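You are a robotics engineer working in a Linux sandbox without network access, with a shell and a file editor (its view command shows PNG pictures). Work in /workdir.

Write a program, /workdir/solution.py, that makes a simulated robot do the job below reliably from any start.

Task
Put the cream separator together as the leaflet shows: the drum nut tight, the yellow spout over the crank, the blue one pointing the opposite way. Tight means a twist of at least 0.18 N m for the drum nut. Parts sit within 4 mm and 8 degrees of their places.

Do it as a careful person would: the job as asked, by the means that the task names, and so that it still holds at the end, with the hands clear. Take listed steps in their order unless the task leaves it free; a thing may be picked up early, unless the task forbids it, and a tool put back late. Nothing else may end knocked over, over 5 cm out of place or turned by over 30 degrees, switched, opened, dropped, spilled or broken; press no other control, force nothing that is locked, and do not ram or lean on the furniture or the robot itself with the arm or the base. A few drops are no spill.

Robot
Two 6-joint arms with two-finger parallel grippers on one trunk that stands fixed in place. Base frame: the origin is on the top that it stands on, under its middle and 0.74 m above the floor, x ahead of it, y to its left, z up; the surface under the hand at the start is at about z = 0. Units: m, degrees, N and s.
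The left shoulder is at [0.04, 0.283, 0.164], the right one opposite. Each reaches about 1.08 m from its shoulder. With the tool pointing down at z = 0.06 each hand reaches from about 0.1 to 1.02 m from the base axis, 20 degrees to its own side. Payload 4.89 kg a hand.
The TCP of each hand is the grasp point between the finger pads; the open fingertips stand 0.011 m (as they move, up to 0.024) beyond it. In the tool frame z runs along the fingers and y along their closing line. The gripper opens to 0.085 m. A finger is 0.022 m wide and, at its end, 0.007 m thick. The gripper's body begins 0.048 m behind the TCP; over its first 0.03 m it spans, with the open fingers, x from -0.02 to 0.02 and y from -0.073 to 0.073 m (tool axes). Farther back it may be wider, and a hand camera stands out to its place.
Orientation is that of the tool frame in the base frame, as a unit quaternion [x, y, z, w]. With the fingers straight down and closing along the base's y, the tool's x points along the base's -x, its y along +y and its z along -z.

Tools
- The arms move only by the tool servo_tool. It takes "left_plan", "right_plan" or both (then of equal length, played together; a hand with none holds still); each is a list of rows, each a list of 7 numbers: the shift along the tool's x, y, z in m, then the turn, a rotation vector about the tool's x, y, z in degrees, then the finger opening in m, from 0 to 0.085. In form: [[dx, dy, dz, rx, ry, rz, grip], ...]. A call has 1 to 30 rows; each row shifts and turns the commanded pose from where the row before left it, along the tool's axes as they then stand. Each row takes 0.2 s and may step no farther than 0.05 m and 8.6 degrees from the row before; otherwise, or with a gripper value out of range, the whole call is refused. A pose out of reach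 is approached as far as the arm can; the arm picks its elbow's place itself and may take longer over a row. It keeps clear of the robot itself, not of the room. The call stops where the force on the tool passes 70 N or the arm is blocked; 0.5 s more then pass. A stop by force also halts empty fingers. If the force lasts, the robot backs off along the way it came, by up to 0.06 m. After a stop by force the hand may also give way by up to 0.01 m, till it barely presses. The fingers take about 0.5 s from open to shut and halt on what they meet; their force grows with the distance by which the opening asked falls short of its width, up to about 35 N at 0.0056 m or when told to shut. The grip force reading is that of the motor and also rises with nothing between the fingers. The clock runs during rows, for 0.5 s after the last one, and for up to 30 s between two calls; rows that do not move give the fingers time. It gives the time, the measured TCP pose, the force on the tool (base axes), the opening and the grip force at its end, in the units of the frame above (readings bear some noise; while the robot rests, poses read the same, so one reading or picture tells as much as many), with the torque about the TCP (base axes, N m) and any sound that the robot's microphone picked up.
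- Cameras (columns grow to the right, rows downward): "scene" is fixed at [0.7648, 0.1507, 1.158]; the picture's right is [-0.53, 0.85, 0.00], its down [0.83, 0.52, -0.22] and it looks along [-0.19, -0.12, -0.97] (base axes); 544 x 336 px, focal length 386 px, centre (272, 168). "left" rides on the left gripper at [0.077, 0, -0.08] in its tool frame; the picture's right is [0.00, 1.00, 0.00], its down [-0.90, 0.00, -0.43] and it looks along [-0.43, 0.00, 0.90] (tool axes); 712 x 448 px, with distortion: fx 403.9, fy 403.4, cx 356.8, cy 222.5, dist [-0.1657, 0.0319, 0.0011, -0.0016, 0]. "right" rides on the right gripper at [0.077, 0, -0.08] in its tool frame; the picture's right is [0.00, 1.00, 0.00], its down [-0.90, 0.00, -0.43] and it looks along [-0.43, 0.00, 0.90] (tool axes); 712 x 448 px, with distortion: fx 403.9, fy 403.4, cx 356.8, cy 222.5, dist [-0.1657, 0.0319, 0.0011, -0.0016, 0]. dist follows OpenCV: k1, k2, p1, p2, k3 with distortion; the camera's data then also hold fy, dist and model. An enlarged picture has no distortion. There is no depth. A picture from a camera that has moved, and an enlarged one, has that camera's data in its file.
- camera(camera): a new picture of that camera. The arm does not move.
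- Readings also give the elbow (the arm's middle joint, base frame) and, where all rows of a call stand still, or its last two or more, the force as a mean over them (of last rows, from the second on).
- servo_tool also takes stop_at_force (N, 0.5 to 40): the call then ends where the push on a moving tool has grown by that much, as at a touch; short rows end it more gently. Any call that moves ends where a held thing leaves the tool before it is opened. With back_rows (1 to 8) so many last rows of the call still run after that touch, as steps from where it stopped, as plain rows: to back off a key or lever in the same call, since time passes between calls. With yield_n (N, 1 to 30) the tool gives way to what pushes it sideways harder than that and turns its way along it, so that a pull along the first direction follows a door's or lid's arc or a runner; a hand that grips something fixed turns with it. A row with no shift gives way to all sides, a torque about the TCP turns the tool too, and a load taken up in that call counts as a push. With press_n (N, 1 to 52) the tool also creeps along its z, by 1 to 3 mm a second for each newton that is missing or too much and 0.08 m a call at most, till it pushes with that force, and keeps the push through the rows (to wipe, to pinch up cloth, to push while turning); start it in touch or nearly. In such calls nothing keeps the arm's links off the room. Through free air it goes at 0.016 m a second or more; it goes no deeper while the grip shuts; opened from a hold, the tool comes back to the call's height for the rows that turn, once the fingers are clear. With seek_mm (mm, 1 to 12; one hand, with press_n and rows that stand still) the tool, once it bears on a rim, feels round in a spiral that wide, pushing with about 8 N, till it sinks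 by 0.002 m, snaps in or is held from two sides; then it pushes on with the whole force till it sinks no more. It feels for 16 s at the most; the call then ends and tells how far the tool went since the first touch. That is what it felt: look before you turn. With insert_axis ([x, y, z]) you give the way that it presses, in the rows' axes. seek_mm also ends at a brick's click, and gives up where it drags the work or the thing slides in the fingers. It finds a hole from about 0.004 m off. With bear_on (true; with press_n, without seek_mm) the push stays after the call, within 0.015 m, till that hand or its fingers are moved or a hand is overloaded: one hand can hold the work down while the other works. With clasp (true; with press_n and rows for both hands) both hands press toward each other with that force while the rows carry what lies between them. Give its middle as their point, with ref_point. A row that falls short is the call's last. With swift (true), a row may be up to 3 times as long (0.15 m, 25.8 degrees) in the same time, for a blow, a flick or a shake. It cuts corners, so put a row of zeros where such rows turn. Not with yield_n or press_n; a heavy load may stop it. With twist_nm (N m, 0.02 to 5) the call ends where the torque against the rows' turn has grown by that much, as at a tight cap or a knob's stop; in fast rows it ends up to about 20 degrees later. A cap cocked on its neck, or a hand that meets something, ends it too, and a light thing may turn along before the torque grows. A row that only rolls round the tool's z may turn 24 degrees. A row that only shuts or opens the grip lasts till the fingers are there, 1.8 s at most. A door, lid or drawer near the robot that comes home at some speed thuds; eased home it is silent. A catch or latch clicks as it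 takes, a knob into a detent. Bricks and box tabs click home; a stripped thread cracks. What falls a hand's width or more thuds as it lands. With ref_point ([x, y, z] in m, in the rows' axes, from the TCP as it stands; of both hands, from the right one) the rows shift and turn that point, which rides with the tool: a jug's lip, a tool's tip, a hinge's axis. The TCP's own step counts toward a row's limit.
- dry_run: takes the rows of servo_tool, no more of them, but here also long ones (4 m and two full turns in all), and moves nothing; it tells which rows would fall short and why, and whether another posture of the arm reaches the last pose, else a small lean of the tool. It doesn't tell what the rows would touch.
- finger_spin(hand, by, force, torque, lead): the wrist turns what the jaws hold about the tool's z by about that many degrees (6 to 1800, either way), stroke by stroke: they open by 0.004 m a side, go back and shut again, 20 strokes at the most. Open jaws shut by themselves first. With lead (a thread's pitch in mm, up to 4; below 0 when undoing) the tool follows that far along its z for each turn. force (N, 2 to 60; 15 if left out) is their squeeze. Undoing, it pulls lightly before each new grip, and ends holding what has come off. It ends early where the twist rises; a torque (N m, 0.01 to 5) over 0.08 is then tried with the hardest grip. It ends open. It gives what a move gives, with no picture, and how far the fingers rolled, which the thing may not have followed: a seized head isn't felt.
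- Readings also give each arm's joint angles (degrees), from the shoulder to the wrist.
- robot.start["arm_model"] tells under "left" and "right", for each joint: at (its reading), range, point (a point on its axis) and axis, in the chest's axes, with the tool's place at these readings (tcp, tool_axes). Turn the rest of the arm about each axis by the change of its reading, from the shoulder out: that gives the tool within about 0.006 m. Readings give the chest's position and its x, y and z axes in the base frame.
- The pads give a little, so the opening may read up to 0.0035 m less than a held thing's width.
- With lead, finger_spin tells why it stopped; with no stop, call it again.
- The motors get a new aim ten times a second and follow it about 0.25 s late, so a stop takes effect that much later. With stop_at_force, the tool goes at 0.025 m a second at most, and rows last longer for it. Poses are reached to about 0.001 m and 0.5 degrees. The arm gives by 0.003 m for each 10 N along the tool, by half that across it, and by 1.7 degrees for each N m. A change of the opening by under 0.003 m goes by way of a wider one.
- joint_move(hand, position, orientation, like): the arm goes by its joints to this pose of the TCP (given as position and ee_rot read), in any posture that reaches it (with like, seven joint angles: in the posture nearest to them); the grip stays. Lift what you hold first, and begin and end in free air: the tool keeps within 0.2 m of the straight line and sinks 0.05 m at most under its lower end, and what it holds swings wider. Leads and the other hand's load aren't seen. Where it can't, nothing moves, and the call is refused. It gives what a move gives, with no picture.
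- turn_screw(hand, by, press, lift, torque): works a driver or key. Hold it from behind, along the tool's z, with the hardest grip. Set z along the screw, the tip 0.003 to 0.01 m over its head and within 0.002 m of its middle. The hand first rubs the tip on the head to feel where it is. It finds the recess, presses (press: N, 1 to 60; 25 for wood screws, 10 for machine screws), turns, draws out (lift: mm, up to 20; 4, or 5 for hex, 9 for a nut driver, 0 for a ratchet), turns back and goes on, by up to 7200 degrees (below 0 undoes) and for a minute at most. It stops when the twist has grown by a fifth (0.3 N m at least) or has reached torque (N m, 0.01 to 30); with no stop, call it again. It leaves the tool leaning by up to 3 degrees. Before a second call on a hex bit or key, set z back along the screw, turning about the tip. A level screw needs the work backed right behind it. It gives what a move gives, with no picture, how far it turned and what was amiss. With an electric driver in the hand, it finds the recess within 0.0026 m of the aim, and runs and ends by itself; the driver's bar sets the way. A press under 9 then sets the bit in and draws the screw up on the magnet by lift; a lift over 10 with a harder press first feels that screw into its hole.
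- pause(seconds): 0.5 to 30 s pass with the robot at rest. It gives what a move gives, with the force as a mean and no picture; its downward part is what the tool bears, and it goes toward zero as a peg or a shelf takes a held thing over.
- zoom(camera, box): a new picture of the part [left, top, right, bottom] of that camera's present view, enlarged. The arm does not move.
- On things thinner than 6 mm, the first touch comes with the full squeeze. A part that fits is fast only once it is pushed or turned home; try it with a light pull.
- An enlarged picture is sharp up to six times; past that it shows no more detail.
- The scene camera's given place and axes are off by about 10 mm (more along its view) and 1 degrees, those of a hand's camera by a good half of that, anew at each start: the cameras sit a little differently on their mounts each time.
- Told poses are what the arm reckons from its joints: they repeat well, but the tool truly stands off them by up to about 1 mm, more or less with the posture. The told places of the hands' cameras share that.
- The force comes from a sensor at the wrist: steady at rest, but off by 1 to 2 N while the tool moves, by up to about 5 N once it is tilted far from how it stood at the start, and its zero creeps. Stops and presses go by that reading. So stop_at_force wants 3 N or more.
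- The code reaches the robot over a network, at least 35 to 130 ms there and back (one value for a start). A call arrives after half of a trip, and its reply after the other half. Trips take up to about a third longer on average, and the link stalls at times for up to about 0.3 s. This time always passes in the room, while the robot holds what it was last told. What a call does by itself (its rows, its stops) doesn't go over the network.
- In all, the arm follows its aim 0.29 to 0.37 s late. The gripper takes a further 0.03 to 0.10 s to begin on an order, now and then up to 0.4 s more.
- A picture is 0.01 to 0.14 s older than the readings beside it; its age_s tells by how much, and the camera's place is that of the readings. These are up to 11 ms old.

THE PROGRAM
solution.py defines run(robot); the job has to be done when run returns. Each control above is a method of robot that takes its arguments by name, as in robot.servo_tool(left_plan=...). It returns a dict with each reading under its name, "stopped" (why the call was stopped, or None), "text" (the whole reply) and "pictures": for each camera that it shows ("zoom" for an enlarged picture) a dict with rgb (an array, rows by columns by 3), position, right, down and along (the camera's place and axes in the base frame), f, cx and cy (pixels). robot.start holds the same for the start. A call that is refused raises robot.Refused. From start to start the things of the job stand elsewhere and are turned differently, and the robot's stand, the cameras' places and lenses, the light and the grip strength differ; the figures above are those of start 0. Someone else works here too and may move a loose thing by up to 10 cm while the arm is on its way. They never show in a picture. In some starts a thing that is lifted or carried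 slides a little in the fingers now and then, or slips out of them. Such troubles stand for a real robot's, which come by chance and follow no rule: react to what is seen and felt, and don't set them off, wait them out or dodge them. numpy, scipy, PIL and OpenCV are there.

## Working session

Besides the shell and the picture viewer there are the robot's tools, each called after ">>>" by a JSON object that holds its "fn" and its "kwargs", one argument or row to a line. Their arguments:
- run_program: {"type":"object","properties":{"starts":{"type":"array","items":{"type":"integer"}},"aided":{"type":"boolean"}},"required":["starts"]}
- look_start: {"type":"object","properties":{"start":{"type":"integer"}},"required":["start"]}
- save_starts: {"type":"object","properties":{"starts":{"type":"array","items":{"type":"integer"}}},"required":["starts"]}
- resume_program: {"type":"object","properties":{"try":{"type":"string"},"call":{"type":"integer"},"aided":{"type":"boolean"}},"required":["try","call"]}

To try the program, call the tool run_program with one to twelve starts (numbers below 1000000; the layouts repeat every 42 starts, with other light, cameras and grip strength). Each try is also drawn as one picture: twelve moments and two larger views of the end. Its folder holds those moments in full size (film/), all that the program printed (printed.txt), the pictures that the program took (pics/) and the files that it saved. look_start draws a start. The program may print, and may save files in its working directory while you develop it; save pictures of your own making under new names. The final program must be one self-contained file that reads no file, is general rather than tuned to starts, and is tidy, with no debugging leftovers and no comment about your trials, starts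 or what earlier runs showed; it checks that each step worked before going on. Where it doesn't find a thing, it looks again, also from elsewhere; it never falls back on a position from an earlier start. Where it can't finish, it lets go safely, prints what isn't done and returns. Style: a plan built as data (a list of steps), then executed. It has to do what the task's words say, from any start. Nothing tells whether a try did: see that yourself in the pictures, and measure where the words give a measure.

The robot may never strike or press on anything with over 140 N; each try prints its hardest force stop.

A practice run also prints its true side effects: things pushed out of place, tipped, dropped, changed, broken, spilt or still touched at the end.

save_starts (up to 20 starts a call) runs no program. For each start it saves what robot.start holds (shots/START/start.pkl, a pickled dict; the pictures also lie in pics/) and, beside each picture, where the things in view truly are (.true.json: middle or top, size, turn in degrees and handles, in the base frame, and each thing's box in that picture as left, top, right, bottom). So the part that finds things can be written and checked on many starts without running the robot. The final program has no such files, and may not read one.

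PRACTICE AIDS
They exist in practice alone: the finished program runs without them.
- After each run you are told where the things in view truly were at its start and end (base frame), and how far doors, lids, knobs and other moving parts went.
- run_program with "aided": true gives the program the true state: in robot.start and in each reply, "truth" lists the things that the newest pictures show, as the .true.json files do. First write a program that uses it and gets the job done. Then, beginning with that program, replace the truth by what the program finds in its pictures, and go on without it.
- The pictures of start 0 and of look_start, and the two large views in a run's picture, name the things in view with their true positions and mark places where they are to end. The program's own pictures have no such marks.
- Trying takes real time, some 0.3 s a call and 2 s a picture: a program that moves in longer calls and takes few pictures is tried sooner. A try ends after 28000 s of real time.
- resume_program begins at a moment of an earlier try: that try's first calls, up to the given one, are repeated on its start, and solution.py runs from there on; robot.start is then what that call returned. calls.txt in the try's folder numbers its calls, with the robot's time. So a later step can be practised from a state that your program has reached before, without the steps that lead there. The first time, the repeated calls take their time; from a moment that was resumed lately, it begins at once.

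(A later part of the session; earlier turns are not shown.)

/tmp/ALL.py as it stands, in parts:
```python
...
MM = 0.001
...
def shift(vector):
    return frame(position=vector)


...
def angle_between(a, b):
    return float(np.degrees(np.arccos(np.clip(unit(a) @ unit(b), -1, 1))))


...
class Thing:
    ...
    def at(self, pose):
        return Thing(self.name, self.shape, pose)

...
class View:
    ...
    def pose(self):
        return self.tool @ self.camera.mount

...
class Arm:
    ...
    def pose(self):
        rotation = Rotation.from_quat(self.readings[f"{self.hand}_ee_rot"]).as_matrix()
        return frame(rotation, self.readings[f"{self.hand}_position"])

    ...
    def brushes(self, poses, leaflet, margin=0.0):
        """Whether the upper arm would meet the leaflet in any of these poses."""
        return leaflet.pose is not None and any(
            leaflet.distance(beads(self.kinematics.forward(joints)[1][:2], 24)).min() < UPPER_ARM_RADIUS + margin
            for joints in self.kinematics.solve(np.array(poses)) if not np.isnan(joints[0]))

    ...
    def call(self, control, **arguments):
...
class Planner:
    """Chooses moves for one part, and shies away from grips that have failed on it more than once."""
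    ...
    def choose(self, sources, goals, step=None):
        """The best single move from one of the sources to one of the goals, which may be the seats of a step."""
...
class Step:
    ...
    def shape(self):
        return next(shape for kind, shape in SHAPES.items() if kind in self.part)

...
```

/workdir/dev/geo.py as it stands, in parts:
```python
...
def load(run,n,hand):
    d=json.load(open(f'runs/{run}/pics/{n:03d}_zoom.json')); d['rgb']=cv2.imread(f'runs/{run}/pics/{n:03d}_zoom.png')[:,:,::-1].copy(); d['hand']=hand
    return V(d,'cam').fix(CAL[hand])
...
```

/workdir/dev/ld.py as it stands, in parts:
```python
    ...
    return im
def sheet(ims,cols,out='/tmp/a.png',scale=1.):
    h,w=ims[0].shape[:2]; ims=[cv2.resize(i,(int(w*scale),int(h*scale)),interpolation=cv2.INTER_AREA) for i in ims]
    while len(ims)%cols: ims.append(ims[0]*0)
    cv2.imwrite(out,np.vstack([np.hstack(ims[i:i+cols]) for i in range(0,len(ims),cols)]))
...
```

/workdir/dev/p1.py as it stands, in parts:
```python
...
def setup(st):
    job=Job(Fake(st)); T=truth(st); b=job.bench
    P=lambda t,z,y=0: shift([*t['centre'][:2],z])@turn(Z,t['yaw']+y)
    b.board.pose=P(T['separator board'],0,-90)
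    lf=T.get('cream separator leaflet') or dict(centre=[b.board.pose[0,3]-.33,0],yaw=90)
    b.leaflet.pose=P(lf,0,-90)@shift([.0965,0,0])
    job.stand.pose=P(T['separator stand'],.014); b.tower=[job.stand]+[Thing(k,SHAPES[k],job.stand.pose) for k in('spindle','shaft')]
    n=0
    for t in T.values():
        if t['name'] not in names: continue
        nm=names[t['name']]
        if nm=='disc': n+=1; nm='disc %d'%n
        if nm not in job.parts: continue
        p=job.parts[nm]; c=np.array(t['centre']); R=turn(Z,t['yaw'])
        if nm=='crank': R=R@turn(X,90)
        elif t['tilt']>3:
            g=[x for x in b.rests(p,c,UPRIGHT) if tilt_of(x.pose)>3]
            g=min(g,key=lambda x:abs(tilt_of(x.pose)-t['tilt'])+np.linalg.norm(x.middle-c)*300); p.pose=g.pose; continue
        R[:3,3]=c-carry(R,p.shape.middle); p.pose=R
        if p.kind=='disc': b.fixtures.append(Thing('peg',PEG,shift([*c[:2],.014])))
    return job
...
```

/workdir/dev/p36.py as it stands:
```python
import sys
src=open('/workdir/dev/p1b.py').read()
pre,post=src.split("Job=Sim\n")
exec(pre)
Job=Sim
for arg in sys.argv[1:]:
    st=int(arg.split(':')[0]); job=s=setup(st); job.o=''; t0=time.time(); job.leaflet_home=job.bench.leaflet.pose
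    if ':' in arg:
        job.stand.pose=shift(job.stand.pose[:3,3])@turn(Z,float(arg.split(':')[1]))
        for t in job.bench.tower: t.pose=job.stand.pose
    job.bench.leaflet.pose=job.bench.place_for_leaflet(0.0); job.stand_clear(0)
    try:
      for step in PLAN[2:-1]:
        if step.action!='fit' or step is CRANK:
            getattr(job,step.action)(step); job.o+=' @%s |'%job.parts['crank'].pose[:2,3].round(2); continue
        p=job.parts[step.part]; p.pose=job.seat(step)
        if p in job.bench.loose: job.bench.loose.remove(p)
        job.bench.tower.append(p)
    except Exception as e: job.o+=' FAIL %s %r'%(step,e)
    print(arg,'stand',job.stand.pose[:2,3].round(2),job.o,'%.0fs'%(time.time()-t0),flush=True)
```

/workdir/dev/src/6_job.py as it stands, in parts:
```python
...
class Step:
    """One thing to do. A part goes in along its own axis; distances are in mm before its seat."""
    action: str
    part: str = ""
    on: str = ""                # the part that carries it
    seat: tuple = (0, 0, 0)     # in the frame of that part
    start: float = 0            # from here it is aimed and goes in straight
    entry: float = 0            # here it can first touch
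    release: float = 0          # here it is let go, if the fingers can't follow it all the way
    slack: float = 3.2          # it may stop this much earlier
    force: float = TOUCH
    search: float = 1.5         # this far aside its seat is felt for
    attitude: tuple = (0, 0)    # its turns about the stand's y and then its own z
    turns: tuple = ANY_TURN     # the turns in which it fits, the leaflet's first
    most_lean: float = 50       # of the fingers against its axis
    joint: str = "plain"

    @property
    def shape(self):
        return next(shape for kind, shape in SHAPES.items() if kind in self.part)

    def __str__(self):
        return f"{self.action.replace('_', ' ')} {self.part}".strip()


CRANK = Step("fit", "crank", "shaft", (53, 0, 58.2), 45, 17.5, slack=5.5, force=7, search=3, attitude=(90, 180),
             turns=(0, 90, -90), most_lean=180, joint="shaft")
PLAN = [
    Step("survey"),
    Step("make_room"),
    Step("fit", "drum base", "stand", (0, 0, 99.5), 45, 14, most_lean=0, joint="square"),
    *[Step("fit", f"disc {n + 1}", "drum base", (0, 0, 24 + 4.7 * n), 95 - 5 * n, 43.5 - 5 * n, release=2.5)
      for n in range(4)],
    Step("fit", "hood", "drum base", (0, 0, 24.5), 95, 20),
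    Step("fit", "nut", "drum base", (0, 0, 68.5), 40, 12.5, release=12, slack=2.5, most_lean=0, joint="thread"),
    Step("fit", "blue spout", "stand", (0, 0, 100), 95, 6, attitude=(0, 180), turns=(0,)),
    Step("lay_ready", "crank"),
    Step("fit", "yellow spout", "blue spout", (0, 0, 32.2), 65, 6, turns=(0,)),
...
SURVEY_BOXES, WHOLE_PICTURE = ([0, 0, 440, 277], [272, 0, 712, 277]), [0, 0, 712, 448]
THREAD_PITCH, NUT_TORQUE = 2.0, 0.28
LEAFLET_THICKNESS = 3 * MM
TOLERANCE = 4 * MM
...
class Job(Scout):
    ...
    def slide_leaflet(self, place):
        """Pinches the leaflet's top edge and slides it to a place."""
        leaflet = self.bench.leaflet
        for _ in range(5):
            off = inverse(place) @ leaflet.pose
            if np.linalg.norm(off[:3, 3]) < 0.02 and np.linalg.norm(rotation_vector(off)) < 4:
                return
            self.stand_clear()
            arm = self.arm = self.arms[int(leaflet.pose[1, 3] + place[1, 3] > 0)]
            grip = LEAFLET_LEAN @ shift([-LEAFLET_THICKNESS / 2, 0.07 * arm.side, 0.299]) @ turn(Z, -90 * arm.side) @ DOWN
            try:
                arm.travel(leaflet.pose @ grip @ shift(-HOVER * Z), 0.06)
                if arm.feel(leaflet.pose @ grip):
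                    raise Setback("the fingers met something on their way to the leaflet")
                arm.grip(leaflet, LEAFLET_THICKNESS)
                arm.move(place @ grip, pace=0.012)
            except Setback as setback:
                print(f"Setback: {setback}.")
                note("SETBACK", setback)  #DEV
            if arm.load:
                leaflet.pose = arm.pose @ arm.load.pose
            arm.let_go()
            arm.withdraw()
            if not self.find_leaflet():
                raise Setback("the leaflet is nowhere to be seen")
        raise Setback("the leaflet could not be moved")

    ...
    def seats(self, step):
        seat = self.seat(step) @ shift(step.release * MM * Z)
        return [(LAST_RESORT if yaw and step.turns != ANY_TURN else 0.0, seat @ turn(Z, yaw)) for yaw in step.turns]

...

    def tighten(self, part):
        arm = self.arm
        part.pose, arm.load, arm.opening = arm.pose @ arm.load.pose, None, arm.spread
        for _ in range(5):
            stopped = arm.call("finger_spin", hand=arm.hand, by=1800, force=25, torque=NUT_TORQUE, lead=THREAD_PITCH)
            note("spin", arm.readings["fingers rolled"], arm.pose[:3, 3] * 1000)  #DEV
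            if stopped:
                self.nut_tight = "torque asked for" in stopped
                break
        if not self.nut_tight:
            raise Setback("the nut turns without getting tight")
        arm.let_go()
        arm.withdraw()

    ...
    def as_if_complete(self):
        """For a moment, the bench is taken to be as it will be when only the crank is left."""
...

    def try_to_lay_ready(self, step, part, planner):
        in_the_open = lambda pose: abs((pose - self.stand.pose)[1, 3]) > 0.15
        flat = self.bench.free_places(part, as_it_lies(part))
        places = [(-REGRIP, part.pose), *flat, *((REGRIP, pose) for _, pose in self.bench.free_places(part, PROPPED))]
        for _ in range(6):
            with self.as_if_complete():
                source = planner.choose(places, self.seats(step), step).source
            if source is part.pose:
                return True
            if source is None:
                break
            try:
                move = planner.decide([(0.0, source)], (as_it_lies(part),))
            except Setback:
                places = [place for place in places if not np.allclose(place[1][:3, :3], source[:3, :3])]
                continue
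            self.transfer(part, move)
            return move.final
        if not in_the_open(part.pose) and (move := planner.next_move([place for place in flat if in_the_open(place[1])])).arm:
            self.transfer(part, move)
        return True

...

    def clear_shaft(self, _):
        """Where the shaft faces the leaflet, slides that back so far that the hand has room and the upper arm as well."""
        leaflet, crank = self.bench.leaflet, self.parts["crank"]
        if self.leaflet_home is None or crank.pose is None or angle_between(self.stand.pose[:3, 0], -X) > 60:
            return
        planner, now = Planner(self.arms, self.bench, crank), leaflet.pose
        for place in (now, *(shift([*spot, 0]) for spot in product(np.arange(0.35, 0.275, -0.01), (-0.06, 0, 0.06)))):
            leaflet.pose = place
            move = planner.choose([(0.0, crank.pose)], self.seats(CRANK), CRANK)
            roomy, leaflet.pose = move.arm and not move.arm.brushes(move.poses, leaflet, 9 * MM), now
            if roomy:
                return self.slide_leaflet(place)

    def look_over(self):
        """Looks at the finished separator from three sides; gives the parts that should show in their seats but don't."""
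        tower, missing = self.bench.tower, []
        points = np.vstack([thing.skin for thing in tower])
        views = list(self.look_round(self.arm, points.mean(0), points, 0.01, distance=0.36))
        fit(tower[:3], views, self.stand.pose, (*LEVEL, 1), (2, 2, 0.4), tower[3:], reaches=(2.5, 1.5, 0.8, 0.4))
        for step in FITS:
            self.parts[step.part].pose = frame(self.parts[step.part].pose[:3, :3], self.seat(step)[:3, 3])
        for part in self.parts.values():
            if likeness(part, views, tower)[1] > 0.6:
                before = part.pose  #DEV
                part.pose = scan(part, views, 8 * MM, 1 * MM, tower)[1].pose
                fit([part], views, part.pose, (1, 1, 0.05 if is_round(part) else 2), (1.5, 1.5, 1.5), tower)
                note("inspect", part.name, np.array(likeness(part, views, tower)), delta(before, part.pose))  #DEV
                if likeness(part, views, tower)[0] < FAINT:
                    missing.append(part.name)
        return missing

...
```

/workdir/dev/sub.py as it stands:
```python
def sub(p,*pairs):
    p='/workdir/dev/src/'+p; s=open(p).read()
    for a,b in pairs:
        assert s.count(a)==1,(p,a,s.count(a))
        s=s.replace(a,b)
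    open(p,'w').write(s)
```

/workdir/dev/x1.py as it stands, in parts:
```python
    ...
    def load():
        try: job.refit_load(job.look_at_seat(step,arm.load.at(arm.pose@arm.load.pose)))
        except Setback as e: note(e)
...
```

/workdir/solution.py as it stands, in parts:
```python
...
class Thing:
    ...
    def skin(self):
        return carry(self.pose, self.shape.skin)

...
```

```bash
cd /workdir; python - <<'P'
exec(open('dev/sub.py').read())
s=open('dev/src/6_job.py').read()
a=s.index('    def clear_shaft(self, _):'); b=s.index('    def look_over(self):')
s=s[:a]+'''    def clear_shaft(self, _):
        """Slides the leaflet back if it would keep the hand from the shaft."""
        crank = self.parts["crank"]
        if self.shaft_faces_leaflet and crank.pose is not None:
            self.slide_leaflet(self.last_move(Planner(self.arms, self.bench, crank), [(0.0, crank.pose)])[1])

'''+s[b:]
open('dev/src/6_job.py','w').write(s)
sub('6_job.py',('''    def try_to_lay_ready(self, step, part, planner):
''','''    @property
    def shaft_faces_leaflet(self):
        return self.leaflet_home is not None and angle_between(self.stand.pose[:3, 0], -X) < 60

    def last_move(self, planner, places):
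        """The best of the places from which one move can fit the crank at the end, if any, and the leaflet's place for that.
        Where the shaft faces it, the leaflet has to leave room for the hand before it and the upper arm behind it."""
        leaflet, now = self.bench.leaflet, self.bench.leaflet.pose
        farther_back = [shift([*spot, 0]) for spot in product(np.arange(0.35, 0.275, -0.01), (-0.06, 0, 0.06))]
        for place in [now] + farther_back * self.shaft_faces_leaflet:
            leaflet.pose = place
            with self.as_if_complete():
                move = planner.choose(places, self.seats(CRANK), CRANK)
            leaflet.pose = now
            if move.arm and not (self.shaft_faces_leaflet and move.arm.brushes(move.poses, leaflet.at(place), 9 * MM)):
                return move.source, place
        return None, now

    def try_to_lay_ready(self, _, part, planner):
'''),('''            with self.as_if_complete():
                source = planner.choose(places, self.seats(step), step).source
            if source is part.pose:
''','''            source, _ = self.last_move(planner, places)
            if source is part.pose:
'''))
P
sed -n '/def as_if_complete/,/def look_over/p' dev/src/6_job.py; time timeout 200 dev/all.sh dev/p36.py 35 34:185 0:180 33:-160
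```

```text
    def as_if_complete(self):
        """For a moment, the bench is taken to be as it will be when only the crank is left."""
        bench, tower, loose = self.bench, self.bench.tower, self.bench.loose
        bench.tower, bench.loose = list(tower), []
        for step in FITS:
            if self.parts[step.part] in loose and step is not CRANK:
                bench.tower.append(self.parts[step.part].at(self.seat(step)))
        try:
            yield
        finally:
            bench.tower, bench.loose = tower, loose

    @property
    def shaft_faces_leaflet(self):
        return self.leaflet_home is not None and angle_between(self.stand.pose[:3, 0], -X) < 60

    def last_move(self, planner, places):
        """The best of the places from which one move can fit the crank at the end, if any, and the leaflet's place for that.
        Where the shaft faces it, the leaflet has to leave room for the hand before it and the upper arm behind it."""
        leaflet, now = self.bench.leaflet, self.bench.leaflet.pose
        farther_back = [shift([*spot, 0]) for spot in product(np.arange(0.35, 0.275, -0.01), (-0.06, 0, 0.06))]
        for place in [now] + farther_back * self.shaft_faces_leaflet:
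            leaflet.pose = place
            with self.as_if_complete():
                move = planner.choose(places, self.seats(CRANK), CRANK)
            leaflet.pose = now
            if move.arm and not (self.shaft_faces_leaflet and move.arm.brushes(move.poses, leaflet.at(place), 9 * MM)):
                return move.source, place
        return None, now

    def try_to_lay_ready(self, _, part, planner):
        in_the_open = lambda pose: abs((pose - self.stand.pose)[1, 3]) > 0.15
        flat = self.bench.free_places(part, as_it_lies(part))
        places = [(-REGRIP, part.pose), *flat, *((REGRIP, pose) for _, pose in self.bench.free_places(part, PROPPED))]
        for _ in range(6):
            source, _ = self.last_move(planner, places)
            if source is part.pose:
                return True
            if source is None:
                break
            try:
                move = planner.decide([(0.0, source)], (as_it_lies(part),))
            except Setback:
                places = [place for place in places if not np.allclose(place[1][:3, :3], source[:3, :3])]
                continue
            self.transfer(part, move)
            return move.final
        if not in_the_open(part.pose) and (move := planner.next_move([place for place in flat if in_the_open(place[1])])).arm:
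            self.transfer(part, move)
        return True

    def lay_ready(self, _):
        """Later the separator is too tall to reach over, so the crank is moved now: to where one move can fit it,
        or else into the open."""
        with suppress(Setback):
            self.persist(CRANK, self.try_to_lay_ready)

    def clear_shaft(self, _):
        """Slides the leaflet back if it would keep the hand from the shaft."""
        crank = self.parts["crank"]
        if self.shaft_faces_leaflet and crank.pose is not None:
            self.slide_leaflet(self.last_move(Planner(self.arms, self.bench, crank), [(0.0, crank.pose)])[1])

    def look_over(self):
35 stand [ 0.55 -0.03]  LEAF(0.30,0.08) >crank:r5.4 d[-0.  -0.9 -0.3] up0.0 z0.0 @[ 0.5  -0.16] | LEAF(0.35,-0.06) @[ 0.5  -0.16] | crank:r3.3 d[-0.  -1.  -0.2] up1.0 z0.0 @[ 0.5  -0.03] | 29s
0:180 stand [ 0.5  -0.06]  LEAF(0.33,0.08) crank:r2.1 d[-0.  -0.9 -0.5] up0.0 z0.0 @[ 0.41 -0.35] | LEAF(0.31,-0.06) @[ 0.41 -0.35] | crank:r3.0 d[-0.  -1.  -0.2] up1.0 z0.0 @[ 0.44 -0.06] | 46s
34:185 stand [ 0.53 -0.03]  LEAF(0.36,0.08) >crank:r4.3 d[-0.  -0.9 -0.3] up0.0 z0.0 @[ 0.5 -0.3] | LEAF(0.33,-0.06) @[ 0.5 -0.3] | crank:r3.2 d[-0.  -1.  -0.2] up1.0 z0.0 @[ 0.48 -0.03] | 58s
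33:-160 stand [ 0.49 -0.04]  crank:r0.1 d[-0. -1.  0.] up0.0 z0.0 @[ 0.49 -0.37] | LEAF(0.32,0.00) @[ 0.49 -0.37] | >crank:r11.3 d[-0.  -0.6 -0.8] up-0.4 z0.9 >crank:r7.2 d[ 0.   0.6 -0.8] up0.0 z0.0 crank:r3.1 d[0.  1.  0.2] up1.0 z0.0 @[ 0.44 -0.05] | 137s
real	3m15.189s
user	4m29.006s
sys	0m0.122s
```

```bash
cd /workdir; python - <<'P'
exec(open('dev/sub.py').read())
sub('6_job.py',('''            source, _ = self.last_move(planner, places)
''','''            source = self.last_move(planner, places)[0]
'''))
import glob,json
B={}
for f in glob.glob('shots/*/pics/*.true.json'):
    d=json.load(open(f)); d=d if isinstance(d,list) else d['things']
    for t in d:
        if t['name']=='separator board': B[f.split('/')[1]]=(t['centre'][0],t['yaw'])
xs=[v[0] for v in B.values()]; ys=[v[1] for v in B.values()]
print(min(xs),max(xs),min(ys),max(ys))
P
timeout 100 dev/all.sh dev/p36.py 0 8; dev/build.sh final; python -m py_compile solution.py && echo ok; cp -r dev/src dev/src_ctx10b; cp solution.py dev/final_10b.py; diff dev/final_10a.py solution.py | grep -c '^[<>]'
```

```text
0.519 0.58 89.0 92.0
0 stand [ 0.5  -0.06]  >crank:r6.8 d[-0.  -1.  -0.2] up0.0 z0.0 LEAF(0.33,-0.04) crank:l4.1 d[-0.  -0.6 -0.8] up-0.4 z0.9 @[0.51 0.2 ] | @[0.51 0.2 ] | crank:l3.2 d[-0.5  0.  -0.9] up1.0 z0.0 @[ 0.5  -0.01] | 32s
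8 stand [ 0.44 -0.05]  @[ 0.6  -0.12] | @[ 0.6  -0.12] | LEAF(0.32,0.04) crank:r4.9 d[-0.  -0.9 -0.5] up1.0 z0.0 @[ 0.49 -0.05] | 15s
ok
44
```

```bash
cd /workdir; python - <<'P'
exec(open('dev/sub.py').read())
sub('6_job.py',('''        farther_back = [shift([*spot, 0]) for spot in product(np.arange(0.35, 0.275, -0.01), (-0.06, 0, 0.06))]
''','''        foremost = min(0.35, self.bench.board.skin[:, 0].min() - 0.02)
        farther_back = [shift([*spot, 0]) for spot in product(np.arange(foremost, 0.275, -0.01), (-0.06, 0, 0.06))]
'''))
P
timeout 100 dev/all.sh dev/p36.py 35 8; dev/build.sh final; python -m py_compile solution.py && echo ok; rm -rf dev/src_ctx10b; cp -r dev/src dev/src_ctx10b; cp solution.py dev/final_10b.py; md5sum solution.py
```

```text
35 stand [ 0.55 -0.03]  LEAF(0.30,0.08) >crank:r5.4 d[-0.  -0.9 -0.3] up0.0 z0.0 @[ 0.5  -0.16] | LEAF(0.35,-0.06) @[ 0.5  -0.16] | crank:r3.3 d[-0.  -1.  -0.2] up1.0 z0.0 @[ 0.5  -0.03] | 29s
8 stand [ 0.44 -0.05]  @[ 0.6  -0.12] | @[ 0.6  -0.12] | LEAF(0.32,0.04) crank:r4.9 d[-0.  -0.9 -0.5] up1.0 z0.0 @[ 0.49 -0.05] | 15s
ok
d88a36a46708fb5ba11f4263537ae360  solution.py
```

>>> {"fn": "run_program", "kwargs": {
  "starts": [36,37,38,39]
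}}

```text
start 36: the program ran to its end; ended at 925 s after 312 calls; force stops 0; side effects: none; picture: runs/036_start36/film.png
truly, at the start (base frame, m): separator stand middle [0.486, -0.107, 0.071], turned 122.0 degrees; drum base middle [0.473, 0.054, 0.055], turned -41.0 degrees; cone disc middle [0.645, 0.035, 0.028], turned 90.0 degrees; cone disc middle [0.645, 0.115, 0.028], turned 90.0 degrees; cone disc middle [0.645, 0.195, 0.028], turned 90.0 degrees; cone disc middle [0.645, 0.275, 0.028], turned 90.0 degrees; drum hood middle [0.729, 0.166, 0.036], turned 64.0 degrees; skim milk spout middle [0.47, -0.305, 0.033], turned -90.0 degrees; cream spout middle [0.57, -0.4, 0.033], turned 90.0 degrees; float chamber middle [0.655, -0.26, 0.042], turned 90.0 degrees; milk float middle [0.719, -0.391, 0.028], turned -93.0 degrees; separator milk bowl middle [0.5, 0.327, 0.043], turned 30.0 degrees; separator crank middle [0.676, -0.101, 0.023], turned 90.0 degrees; drum nut middle [0.471, -0.463, 0.021], turned 120.0 degrees; separator board middle [0.57, -0.1, 0.019], turned 90.0 degrees
truly, at the end (base frame, m): separator stand middle [0.486, -0.107, 0.071], turned 122.0 degrees; drum base middle [0.488, -0.108, 0.154], turned -58.0 degrees; cone disc middle [0.488, -0.109, 0.151], turned 79.0 degrees; cone disc middle [0.488, -0.109, 0.156], turned 59.0 degrees; cone disc middle [0.488, -0.109, 0.16], turned 59.0 degrees; cone disc middle [0.488, -0.109, 0.147], turned 56.0 degrees; drum hood middle [0.488, -0.108, 0.16], turned 33.0 degrees; skim milk spout middle [0.506, -0.136, 0.133], turned -57.0 degrees; cream spout middle [0.468, -0.079, 0.165], turned 123.0 degrees; float chamber middle [0.487, -0.107, 0.206], turned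 113.0 degrees; separator milk bowl middle [0.486, -0.107, 0.26], turned -4.0 degrees; separator crank middle [0.442, -0.036, 0.09], turned 122.0 degrees; cream separator leaflet middle [0.256, -0.091, 0.133], turned 90.0 degrees
The cream separator is put together.

start 37: the program ran to its end; ended at 876 s after 324 calls; force stops 0; side effects: none; picture: runs/036_start37/film.png
truly, at the start (base frame, m): separator stand middle [0.499, 0.045, 0.071], turned -1.0 degrees; drum base middle [0.538, 0.192, 0.055], turned -105.0 degrees; cone disc middle [0.637, 0.127, 0.028], turned 90.0 degrees; cone disc middle [0.637, 0.207, 0.028], turned 90.0 degrees; cone disc middle [0.637, 0.287, 0.028], turned 90.0 degrees; cone disc middle [0.637, 0.367, 0.028], turned 90.0 degrees; drum hood middle [0.437, 0.157, 0.036], turned 90.0 degrees; skim milk spout middle [0.462, -0.213, 0.033], turned -90.0 degrees; cream spout middle [0.562, -0.308, 0.033], turned 90.0 degrees; float chamber middle [0.688, -0.138, 0.042], turned 1.0 degrees; milk float middle [0.741, -0.415, 0.021], turned 20.0 degrees; separator milk bowl middle [0.484, 0.34, 0.046], turned 7.0 degrees; separator crank middle [0.668, -0.009, 0.023], turned 90.0 degrees; drum nut middle [0.667, -0.31, 0.021], turned -161.0 degrees; separator board middle [0.562, -0.008, 0.019], turned 90.0 degrees
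truly, at the end (base frame, m): separator stand middle [0.499, 0.045, 0.071], turned -1.0 degrees; drum base middle [0.497, 0.045, 0.154], turned -94.0 degrees; cone disc middle [0.497, 0.045, 0.156], turned 65.0 degrees; cone disc middle [0.497, 0.045, 0.151], turned 16.0 degrees; cone disc middle [0.498, 0.045, 0.147], turned 60.0 degrees; cone disc middle [0.497, 0.045, 0.161], turned -17.0 degrees; drum hood middle [0.497, 0.045, 0.16], turned 80.0 degrees; skim milk spout middle [0.463, 0.045, 0.133], turned 179.0 degrees; cream spout middle [0.532, 0.044, 0.165], turned -1.0 degrees; float chamber middle [0.497, 0.045, 0.206], turned 21.0 degrees; separator milk bowl middle [0.498, 0.045, 0.26], turned -32.0 degrees; separator crank middle [0.582, 0.044, 0.09], turned -1.0 degrees; cream separator leaflet middle [0.226, 0.011, 0.133], turned 79.0 degrees
The cream separator is put together.

start 38: the program ran to its end; ended at 1398 s after 385 calls; force stops 0; side effects: none; picture: runs/036_start38/film.png
truly, at the start (base frame, m): separator stand middle [0.463, 0.061, 0.071], turned -96.0 degrees; drum base middle [0.53, 0.216, 0.055], turned 8.0 degrees; cone disc middle [0.65, 0.166, 0.028], turned 88.0 degrees; cone disc middle [0.653, 0.246, 0.028], turned 88.0 degrees; cone disc middle [0.656, 0.326, 0.028], turned 88.0 degrees; cone disc middle [0.659, 0.406, 0.028], turned 88.0 degrees; drum hood middle [0.43, 0.208, 0.036], turned 100.0 degrees; skim milk spout middle [0.462, -0.167, 0.033], turned -92.0 degrees; cream spout middle [0.6, -0.421, 0.024], turned -63.0 degrees; float chamber middle [0.649, -0.129, 0.042], turned 88.0 degrees; milk float middle [0.673, -0.034, 0.028], turned -174.0 degrees; separator milk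 bowl middle [0.4, 0.369, 0.043], turned -9.0 degrees; separator crank middle [0.676, 0.029, 0.023], turned 88.0 degrees; drum nut middle [0.72, -0.28, 0.021], turned 101.0 degrees; cream separator leaflet middle [0.243, -0.036, 0.133], turned 85.0 degrees; separator board middle [0.57, 0.034, 0.019], turned 88.0 degrees
truly, at the end (base frame, m): separator stand middle [0.463, 0.061, 0.071], turned -96.0 degrees; drum base middle [0.463, 0.062, 0.154], turned -10.0 degrees; cone disc middle [0.463, 0.063, 0.156], turned 63.0 degrees; cone disc middle [0.463, 0.062, 0.161], turned 53.0 degrees; cone disc middle [0.463, 0.063, 0.151], turned 52.0 degrees; cone disc middle [0.463, 0.063, 0.147], turned 48.0 degrees; drum hood middle [0.463, 0.062, 0.16], turned 77.0 degrees; skim milk spout middle [0.466, 0.097, 0.133], turned 84.0 degrees; cream spout middle [0.46, 0.028, 0.165], turned -96.0 degrees; float chamber middle [0.464, 0.063, 0.206], turned 111.0 degrees; milk float middle [0.464, 0.063, 0.217], turned -171.0 degrees; separator milk bowl middle [0.463, 0.063, 0.26], turned -50.0 degrees; separator crank middle [0.454, -0.023, 0.09], turned -96.0 degrees; cream separator leaflet middle [0.241, -0.033, 0.133], turned 85.0 degrees
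Setback: the nut turns without getting tight.
Setback: the crank is not where it was.
The cream separator is put together.

start 39: the program ran to its end; ended at 1082 s after 406 calls; force stops 0; side effects: none; picture: runs/036_start39/film.png
truly, at the start (base frame, m): separator stand middle [0.55, 0.032, 0.071], turned -16.0 degrees; drum base middle [0.744, 0.238, 0.055], turned 37.0 degrees; cone disc middle [0.659, 0.151, 0.028], turned 89.0 degrees; cone disc middle [0.66, 0.231, 0.028], turned 89.0 degrees; cone disc middle [0.662, 0.311, 0.028], turned 89.0 degrees; cone disc middle [0.663, 0.391, 0.028], turned 89.0 degrees; drum hood middle [0.459, 0.185, 0.036], turned 89.0 degrees; skim milk spout middle [0.477, -0.185, 0.033], turned -91.0 degrees; cream spout middle [0.549, -0.412, 0.033], turned -87.0 degrees; float chamber middle [0.615, -0.163, 0.042], turned -107.0 degrees; milk float middle [0.728, -0.332, 0.028], turned 95.0 degrees; separator milk bowl middle [0.54, 0.4, 0.046], turned -89.0 degrees; separator crank middle [0.687, 0.014, 0.023], turned 89.0 degrees; drum nut middle [0.657, -0.353, 0.021], turned -100.0 degrees; separator board middle [0.581, 0.017, 0.019], turned 89.0 degrees; cream separator leaflet middle [0.235, -0.07, 0.133], turned 79.0 degrees
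truly, at the end (base frame, m): separator stand middle [0.55, 0.032, 0.071], turned -16.0 degrees; drum base middle [0.548, 0.032, 0.154], turned -17.0 degrees; cone disc middle [0.548, 0.031, 0.147], turned 74.0 degrees; cone disc middle [0.548, 0.031, 0.156], turned 74.0 degrees; cone disc middle [0.548, 0.031, 0.151], turned 64.0 degrees; cone disc middle [0.548, 0.031, 0.161], turned 52.0 degrees; drum hood middle [0.548, 0.031, 0.16], turned 73.0 degrees; skim milk spout middle [0.514, 0.041, 0.133], turned 165.0 degrees; cream spout middle [0.582, 0.023, 0.165], turned -15.0 degrees; float chamber middle [0.549, 0.032, 0.206], turned -83.0 degrees; separator milk bowl middle [0.548, 0.033, 0.26], turned -122.0 degrees; separator crank middle [0.63, 0.008, 0.09], turned -16.0 degrees; cream separator leaflet middle [0.231, -0.068, 0.133], turned 79.0 degrees
Setback: the blue spout left the fingers.
Setback: the fingers closed to 0 mm on the yellow spout.
Setback: the bowl left the fingers.
Setback: the crank left the fingers.
The cream separator is put together.
```

```bash
cd /workdir/runs; for s in 36 37 38 39; do echo == $s; grep -n "finger_spin" 036_start$s/calls.txt | cut -d: -f2 | tr '\n' ';'; echo; done; sed -n '140,200p' 036_start38/calls.txt | awk '{printf "%s %s %s | ", $1,$2,$4} NR%8==0{print ""}'; ls 036_start38/film; ls 036_start38/pics/*.png | sed 's/.*\///' | tr '\n' ' '
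```

```text
== 36
183 499.2 s finger_spin;184 563.9 s finger_spin;185 600.8 s finger_spin;
== 37
173 443.4 s finger_spin;174 506.9 s finger_spin;175 541.8 s finger_spin;
== 38
170 446.8 s finger_spin;171 510.9 s finger_spin;172 581.5 s finger_spin;173 643.4 s finger_spin;174 705.0 s finger_spin;191 810.7 s finger_spin;192 881.5 s finger_spin;193 904.6 s finger_spin;
== 39
153 408.6 s finger_spin;154 472.3 s finger_spin;155 508.4 s finger_spin;
140 319.2 servo_tool | 141 321.4 servo_tool | 142 321.5 zoom | 143 325.8 servo_tool | 144 326.0 zoom | 145 327.9 servo_tool | 146 331.5 servo_tool | 147 331.6 zoom | 
148 333.5 servo_tool | 149 335.7 servo_tool | 150 339.3 servo_tool | 151 339.4 zoom | 152 341.0 servo_tool | 153 347.5 servo_tool | 154 348.7 servo_tool | 155 350.9 servo_tool | 
156 351.1 zoom | 157 355.6 servo_tool | 158 360.1 servo_tool | 159 360.2 zoom | 160 362.1 servo_tool | 161 365.7 servo_tool | 162 365.8 zoom | 163 367.3 servo_tool | 
164 369.1 servo_tool | 165 371.3 servo_tool | 166 375.9 servo_tool | 167 376.0 zoom | 168 377.6 servo_tool | 169 380.2 servo_tool | 170 446.8 finger_spin | 171 510.9 finger_spin | 
172 581.5 finger_spin | 173 643.4 finger_spin | 174 705.0 finger_spin | 175 706.2 pause | 176 708.6 servo_tool | 177 715.1 servo_tool | 178 715.2 zoom | 179 719.0 servo_tool | 
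180 719.2 zoom | 181 722.9 servo_tool | 182 723.1 zoom | 183 733.9 servo_tool | 184 737.8 servo_tool | 185 738.0 zoom | 186 739.8 servo_tool | 187 743.4 servo_tool | 
188 743.6 zoom | 189 745.1 servo_tool | 190 747.3 servo_tool | 191 810.7 finger_spin | 192 881.5 finger_spin | 193 904.6 finger_spin | 194 906.5 servo_tool | 195 908.6 servo_tool | 
196 908.8 zoom | 197 913.6 servo_tool | 198 917.8 servo_tool | 199 917.9 zoom | 200 919.8 servo_tool | 00_0s.png
01_27s.png
02_69s.png
03_128s.png
04_165s.png
05_208s.png
06_297s.png
07_376s.png
08_643s.png
09_882s.png
10_1244s.png
11_1398s.png
000_left.png 000_right.png 000_scene.png 004_zoom.png 005_zoom.png 007_zoom.png 008_zoom.png 011_zoom.png 013_zoom.png 016_zoom.png 020_zoom.png 021_zoom.png 024_zoom.png 025_zoom.png 027_zoom.png 030_zoom.png 032_zoom.png 035_zoom.png 036_zoom.png 040_zoom.png 043_zoom.png 046_zoom.png 061_zoom.png 062_zoom.png 066_zoom.png 069_zoom.png 075_zoom.png 104_zoom.png 106_zoom.png 110_zoom.png 115_zoom.png 121_zoom.png 124_zoom.png 127_zoom.png 133_zoom.png 138_zoom.png 141_zoom.png 144_zoom.png 150_zoom.png 155_zoom.png 158_zoom.png 161_zoom.png 165_zoom.png 171_zoom.png 173_zoom.png 176_zoom.png 181_zoom.png 186_zoom.png 190_zoom.png 193_zoom.png 199_zoom.png 215_zoom.png 217_zoom.png 219_zoom.png 222_zoom.png 226_zoom.png 236_zoom.png 239_zoom.png 242_zoom.png 248_zoom.png 253_zoom.png 256_zoom.png 259_zoom.png 264_zoom.png 269_zoom.png 272_zoom.png 275_zoom.png 279_zoom.png 281_zoom.png 283_zoom.png 287_zoom.png 290_zoom.png 295_zoom.png 300_zoom.png 311_zoom.png 312_zoom.png 315_zoom.png 318_zoom.png 322_zoom.png 327_zoom.png 329_zoom.png 333_zoom.png 337_zoom.png 342_zoom.png 344_zoom.png 347_zoom.png 351_zoom.png 356_zoom.png 359_zoom.png 363_zoom.png 367_zoom.png 372_zoom.png 374_zoom.png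 377_zoom.png 382_zoom.png 387_zoom.png 391_zoom.png 394_zoom.png 400_zoom.png 403_zoom.png 405_zoom.png 410_zoom.png 413_zoom.png 415_zoom.png 417_zoom.png 419_zoom.png 432_zoom.png 433_zoom.png 
```

View /workdir/runs/036_start38/film.png

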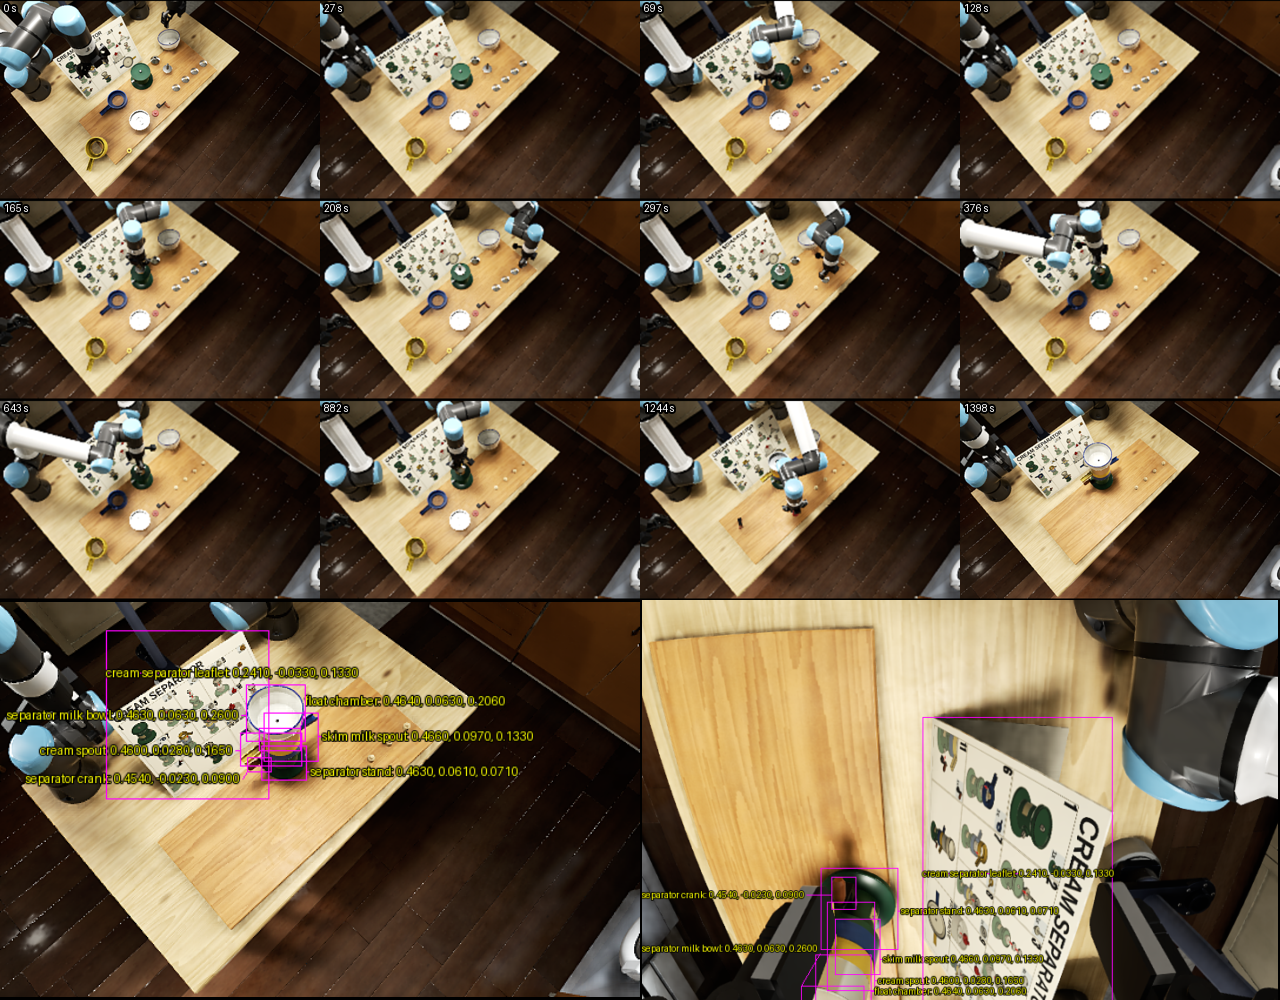

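```bash
cd /workdir/runs/036_start38/pics; python - <<'P'
import cv2,numpy as np,json
ims=[]
for n in (193,199,215,219,222,226,242,253):
    im=cv2.imread(f'{n:03d}_zoom.png'); h,w=im.shape[:2]; s=min(400/w,300/h); im=cv2.resize(im,(int(w*s),int(h*s)))
    c=np.zeros((300,400,3),np.uint8); c[:im.shape[0],:im.shape[1]]=im
    cv2.putText(c,str(n),(5,20),0,0.7,(0,255,0),2); ims.append(c)
cv2.imwrite('/tmp/a.png',np.vstack([np.hstack(ims[:4]),np.hstack(ims[4:])]))
P
```

```text
(no output)
```

View /tmp/a.png

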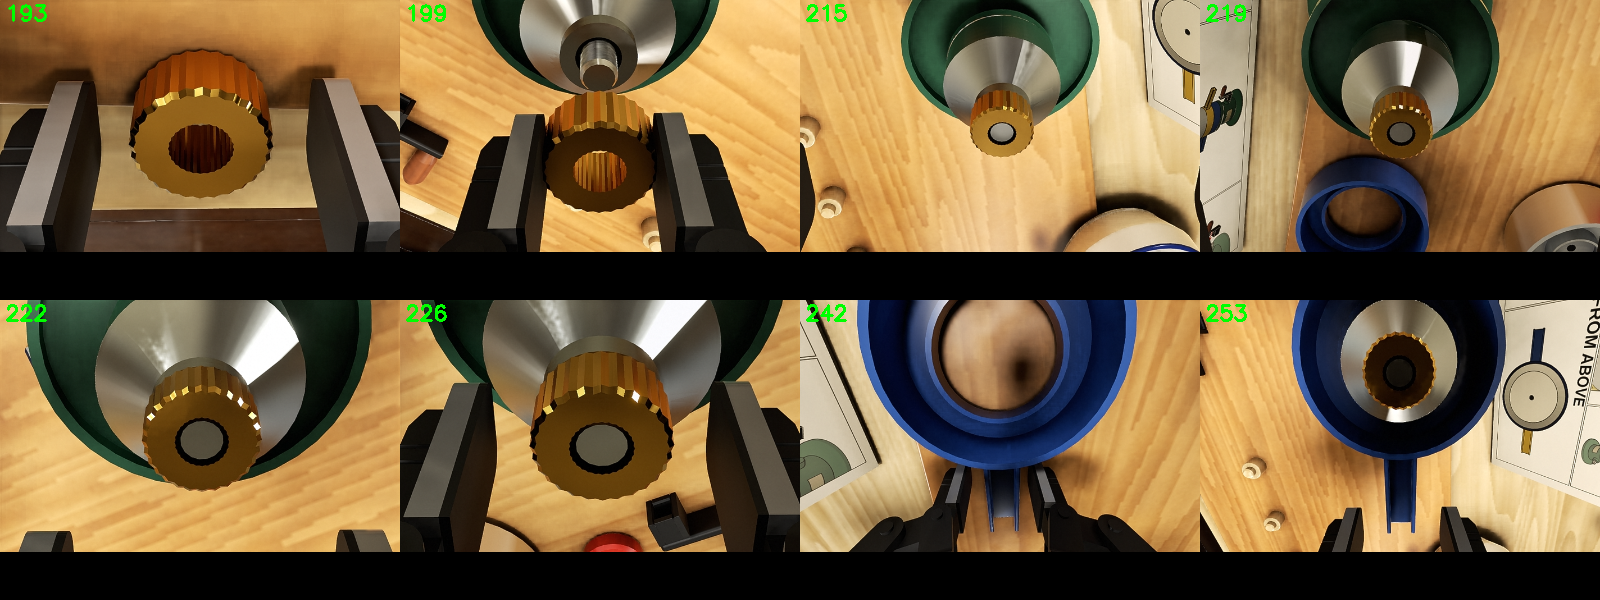

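```bash
cd /workdir; cat > solution.py <<'P'
def run(robot):
    s=robot.start
    print('START',s['stopped'],s['text'][:900])
    for k in range(2):
        r=robot.finger_spin(hand='right',by=1800,force=25,torque=0.28,lead=2.0)
        print(k,'STOP',r['stopped'],'\n',r['text'][:1100],flush=True)
        if r['stopped']: break
    r=robot.finger_spin(hand='right',by=60,force=25,torque=0.2,lead=2.0)
    print('short','STOP',r['stopped'],'\n',r['text'][:1100],flush=True)
P
```

```text
(no output)
```

>>> {"fn": "resume_program", "kwargs": {
  "try": "036_start38",
  "call": 171
}}

```text
start 38: the program ran to its end; ended at 665 s after 3 calls; force stops 0; side effects: none; picture: runs/037_start38/film.png
truly, at the start (base frame, m): separator stand middle [0.463, 0.061, 0.071], turned -96.0 degrees; drum base middle [0.53, 0.216, 0.055], turned 8.0 degrees; cone disc middle [0.65, 0.166, 0.028], turned 88.0 degrees; cone disc middle [0.653, 0.246, 0.028], turned 88.0 degrees; cone disc middle [0.656, 0.326, 0.028], turned 88.0 degrees; cone disc middle [0.659, 0.406, 0.028], turned 88.0 degrees; drum hood middle [0.43, 0.208, 0.036], turned 100.0 degrees; skim milk spout middle [0.462, -0.167, 0.033], turned -92.0 degrees; cream spout middle [0.6, -0.421, 0.024], turned -63.0 degrees; float chamber middle [0.649, -0.129, 0.042], turned 88.0 degrees; milk float middle [0.673, -0.034, 0.028], turned -174.0 degrees; separator milk bowl middle [0.4, 0.369, 0.043], turned -9.0 degrees; separator crank middle [0.676, 0.029, 0.023], turned 88.0 degrees; drum nut middle [0.72, -0.28, 0.021], turned 101.0 degrees; cream separator leaflet middle [0.243, -0.036, 0.133], turned 85.0 degrees; separator board middle [0.57, 0.034, 0.019], turned 88.0 degrees
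truly, at the end (base frame, m): separator stand middle [0.463, 0.061, 0.071], turned -96.0 degrees; drum base middle [0.463, 0.062, 0.154], turned -8.0 degrees; cone disc middle [0.463, 0.062, 0.156], turned 66.0 degrees; cone disc middle [0.463, 0.062, 0.161], turned 56.0 degrees; cone disc middle [0.463, 0.062, 0.151], turned 55.0 degrees; cone disc middle [0.463, 0.063, 0.147], turned 48.0 degrees; drum hood middle [0.462, 0.062, 0.16], turned 79.0 degrees; skim milk spout middle [0.462, -0.167, 0.033], turned -92.0 degrees; cream spout middle [0.6, -0.422, 0.024], turned -63.0 degrees; float chamber middle [0.649, -0.129, 0.042], turned 88.0 degrees; milk float middle [0.673, -0.034, 0.028], turned -174.0 degrees; separator milk bowl middle [0.4, 0.369, 0.043], turned -9.0 degrees; separator crank middle [0.676, 0.029, 0.023], turned 88.0 degrees; drum nut middle [0.463, 0.062, 0.189], turned 120.0 degrees; separator board middle [0.57, 0.034, 0.019], turned 88.0 degrees; cream separator leaflet middle [0.26, -0.002, 0.133], turned 90.0 degrees
, 0.56]
left_wrist_torque: [0.03, 0.07, 0.01]
left_finger_gap: 0.0851
left_grasp_force: 0.1
left_joint angles: [-33.8, -14.4, 0.0, 94.6, 80.1, 90.1, -33.8]
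left_elbow: [-0.024, 0.3551, 0.5759]
right_position: [0.463, 0.0634, 0.2065]
right_ee_rot: [0.839, 0.545, -0.001, 0.002]
right_contact_force: [-0.5, 0.2, 0.0]
right_mean force: [-0.26, 0.12, -0.09]
right_wrist_torque: [-0.02, -0.08, 0.02]
right_finger_gap: 0.0422
right_grasp_force: 0.0
right_joint angles: [38.0, 19.4, 0.0, 87.8, 107.1, 90.2, 152.0]
right_elbow: [0.167, -0.328, 0.5651]
chest position: [-0.0001, 0.0001, 0.1642]
chest axes: [[1.0, 0.0, 0.0], [0.0, 1.0, 0.0], [0.0, 0.0, 1.0]]
fingers rolled: 900.0
strokes: 6
1 STOP None 
 time_s: 643.4
left_position: [0.4503, 0.5202, 0.4001]
left_ee_rot: [0.0, 1.0, 0.0, -0.001]
left_contact_force: [-0.1, -0.2, 0.6]
left_mean force: [0.34, -0.04, 0.73]
left_wrist_torque: [0.01, -0.01, 0.0]
left_finger_gap: 0.0851
left_grasp_force: 0.0
left_joint angles: [-33.8, -14.4, 0.0, 94.6, 80.1, 90.1, -33.8]
left_elbow: [-0.024, 0.3551, 0.5759]
right_position: [0.4629, 0.0623, 0.2047]
right_ee_rot: [0.835, 0.551, -0.001, 0.0]
right_contact_force: [-0.1, 0.1, -0.5]
right_mean force: [-0.27, 0.03, -0.29]
right_wrist_torque: [-0.02, -0.02, 0.01]
right_finger_gap: 0.0422
right_grasp_force: 0.0
right_joint angles: [37.8, 19.3, 0.0, 88.2, 107.4, 89.9, 151.0]
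right_elbow: [0.167, -0.328, 0.5651]
chest position: [-0.0001, 0.0001, 0.1642]
chest axes: [[1.0, 0.0, 0.0], [0.0, 1.0, 0.0], [0.0, 0.0, 1.0]]
fingers rolled: 720.0
strokes: 6
short STOP the twist at the wrist rose to the torque asked for 
 time_s: 664.8
left_position: [0.4503, 0.5202, 0.4001]
left_ee_rot: [0.0, 1.0, 0.0, -0.001]
left_contact_force: [0.3, 0.0, 0.7]
left_mean force: [0.36, -0.14, 0.54]
left_wrist_torque: [-0.03, 0.04, -0.01]
left_finger_gap: 0.0851
left_grasp_force: 0.1
left_joint angles: [-33.8, -14.4, 0.0, 94.6, 80.1, 90.1, -33.8]
left_elbow: [-0.024, 0.3551, 0.5759]
right_position: [0.4627, 0.0625, 0.2047]
right_ee_rot: [0.641, 0.768, 0.0, -0.001]
right_contact_force: [0.3, 0.0, 0.0]
right_mean force: [0.37, -0.03, 0.12]
right_wrist_torque: [0.01, 0.03, -0.01]
right_finger_gap: 0.0422
right_grasp_force: 0.1
right_joint angles: [37.8, 19.3, 0.0, 88.3, 107.5, 89.9, 117.5]
right_elbow: [0.167, -0.328, 0.5651]
chest position: [-0.0001, 0.0001, 0.1642]
chest axes: [[1.0, 0.0, 0.0], [0.0, 1.0, 0.0], [0.0, 0.0, 1.0]]
fingers rolled: 21.0
strokes: 2
stopped: the twist at the wrist rose to the torque asked for
```

```bash
cd /workdir; cp dev/final_10b.py solution.py
```

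```text
(no output)
```

```bash
cd /workdir; python - <<'P'
exec(open('dev/sub.py').read())
sub('6_job.py',('''THREAD_PITCH, NUT_TORQUE = 2.0, 0.28
''','''THREAD_PITCH, NUT_TORQUES = 2.0, (0.28, 0.28, 0.28, 0.24, 0.21, 0.21)
'''),('''    def tighten(self, part):
        arm = self.arm
''','''    def tighten(self, part):
        """Spins the nut till the wrist feels the twist asked for: first with an ample margin, then with less."""
        arm = self.arm
'''),('''        for _ in range(5):
            stopped = arm.call("finger_spin", hand=arm.hand, by=1800, force=25, torque=NUT_TORQUE, lead=THREAD_PITCH)
''','''        for torque in NUT_TORQUES:
            stopped = arm.call("finger_spin", hand=arm.hand, by=1800, force=25, torque=torque, lead=THREAD_PITCH)
'''))
P
dev/build.sh final; python -m py_compile solution.py && echo ok; diff dev/final_10b.py solution.py; grep -c "NUT_TORQUE\b" solution.py; cp solution.py dev/final_10c.py; cp -r dev/src dev/src_ctx10c; ps aux --sort=-%cpu | head -4 | cut -c1-150
```

```text
ok
1412c1412
< THREAD_PITCH, NUT_TORQUE = 2.0, 0.28
---
> THREAD_PITCH, NUT_TORQUES = 2.0, (0.28, 0.28, 0.28, 0.24, 0.21, 0.21)
1876a1877
>         """Spins the nut till the wrist feels the twist asked for: first with an ample margin, then with less."""
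1879,1880c1880,1881
<         for _ in range(5):
<             stopped = arm.call("finger_spin", hand=arm.hand, by=1800, force=25, torque=NUT_TORQUE, lead=THREAD_PITCH)
---
>         for torque in NUT_TORQUES:
>             stopped = arm.call("finger_spin", hand=arm.hand, by=1800, force=25, torque=torque, lead=THREAD_PITCH)
0
USER       PID %CPU %MEM    VSZ   RSS TTY      STAT START   TIME COMMAND
root         1  0.2  0.3  67172 14164 ?        S<Ll Dec23   3:49 /process_api --firecracker-init --addr 0.0.0.0:2024 --max-ws-buffer-size 32768 --bloc
root      7723  0.2  0.0      0     0 ?        I    04:47   1:51 [kdamond.0]
```

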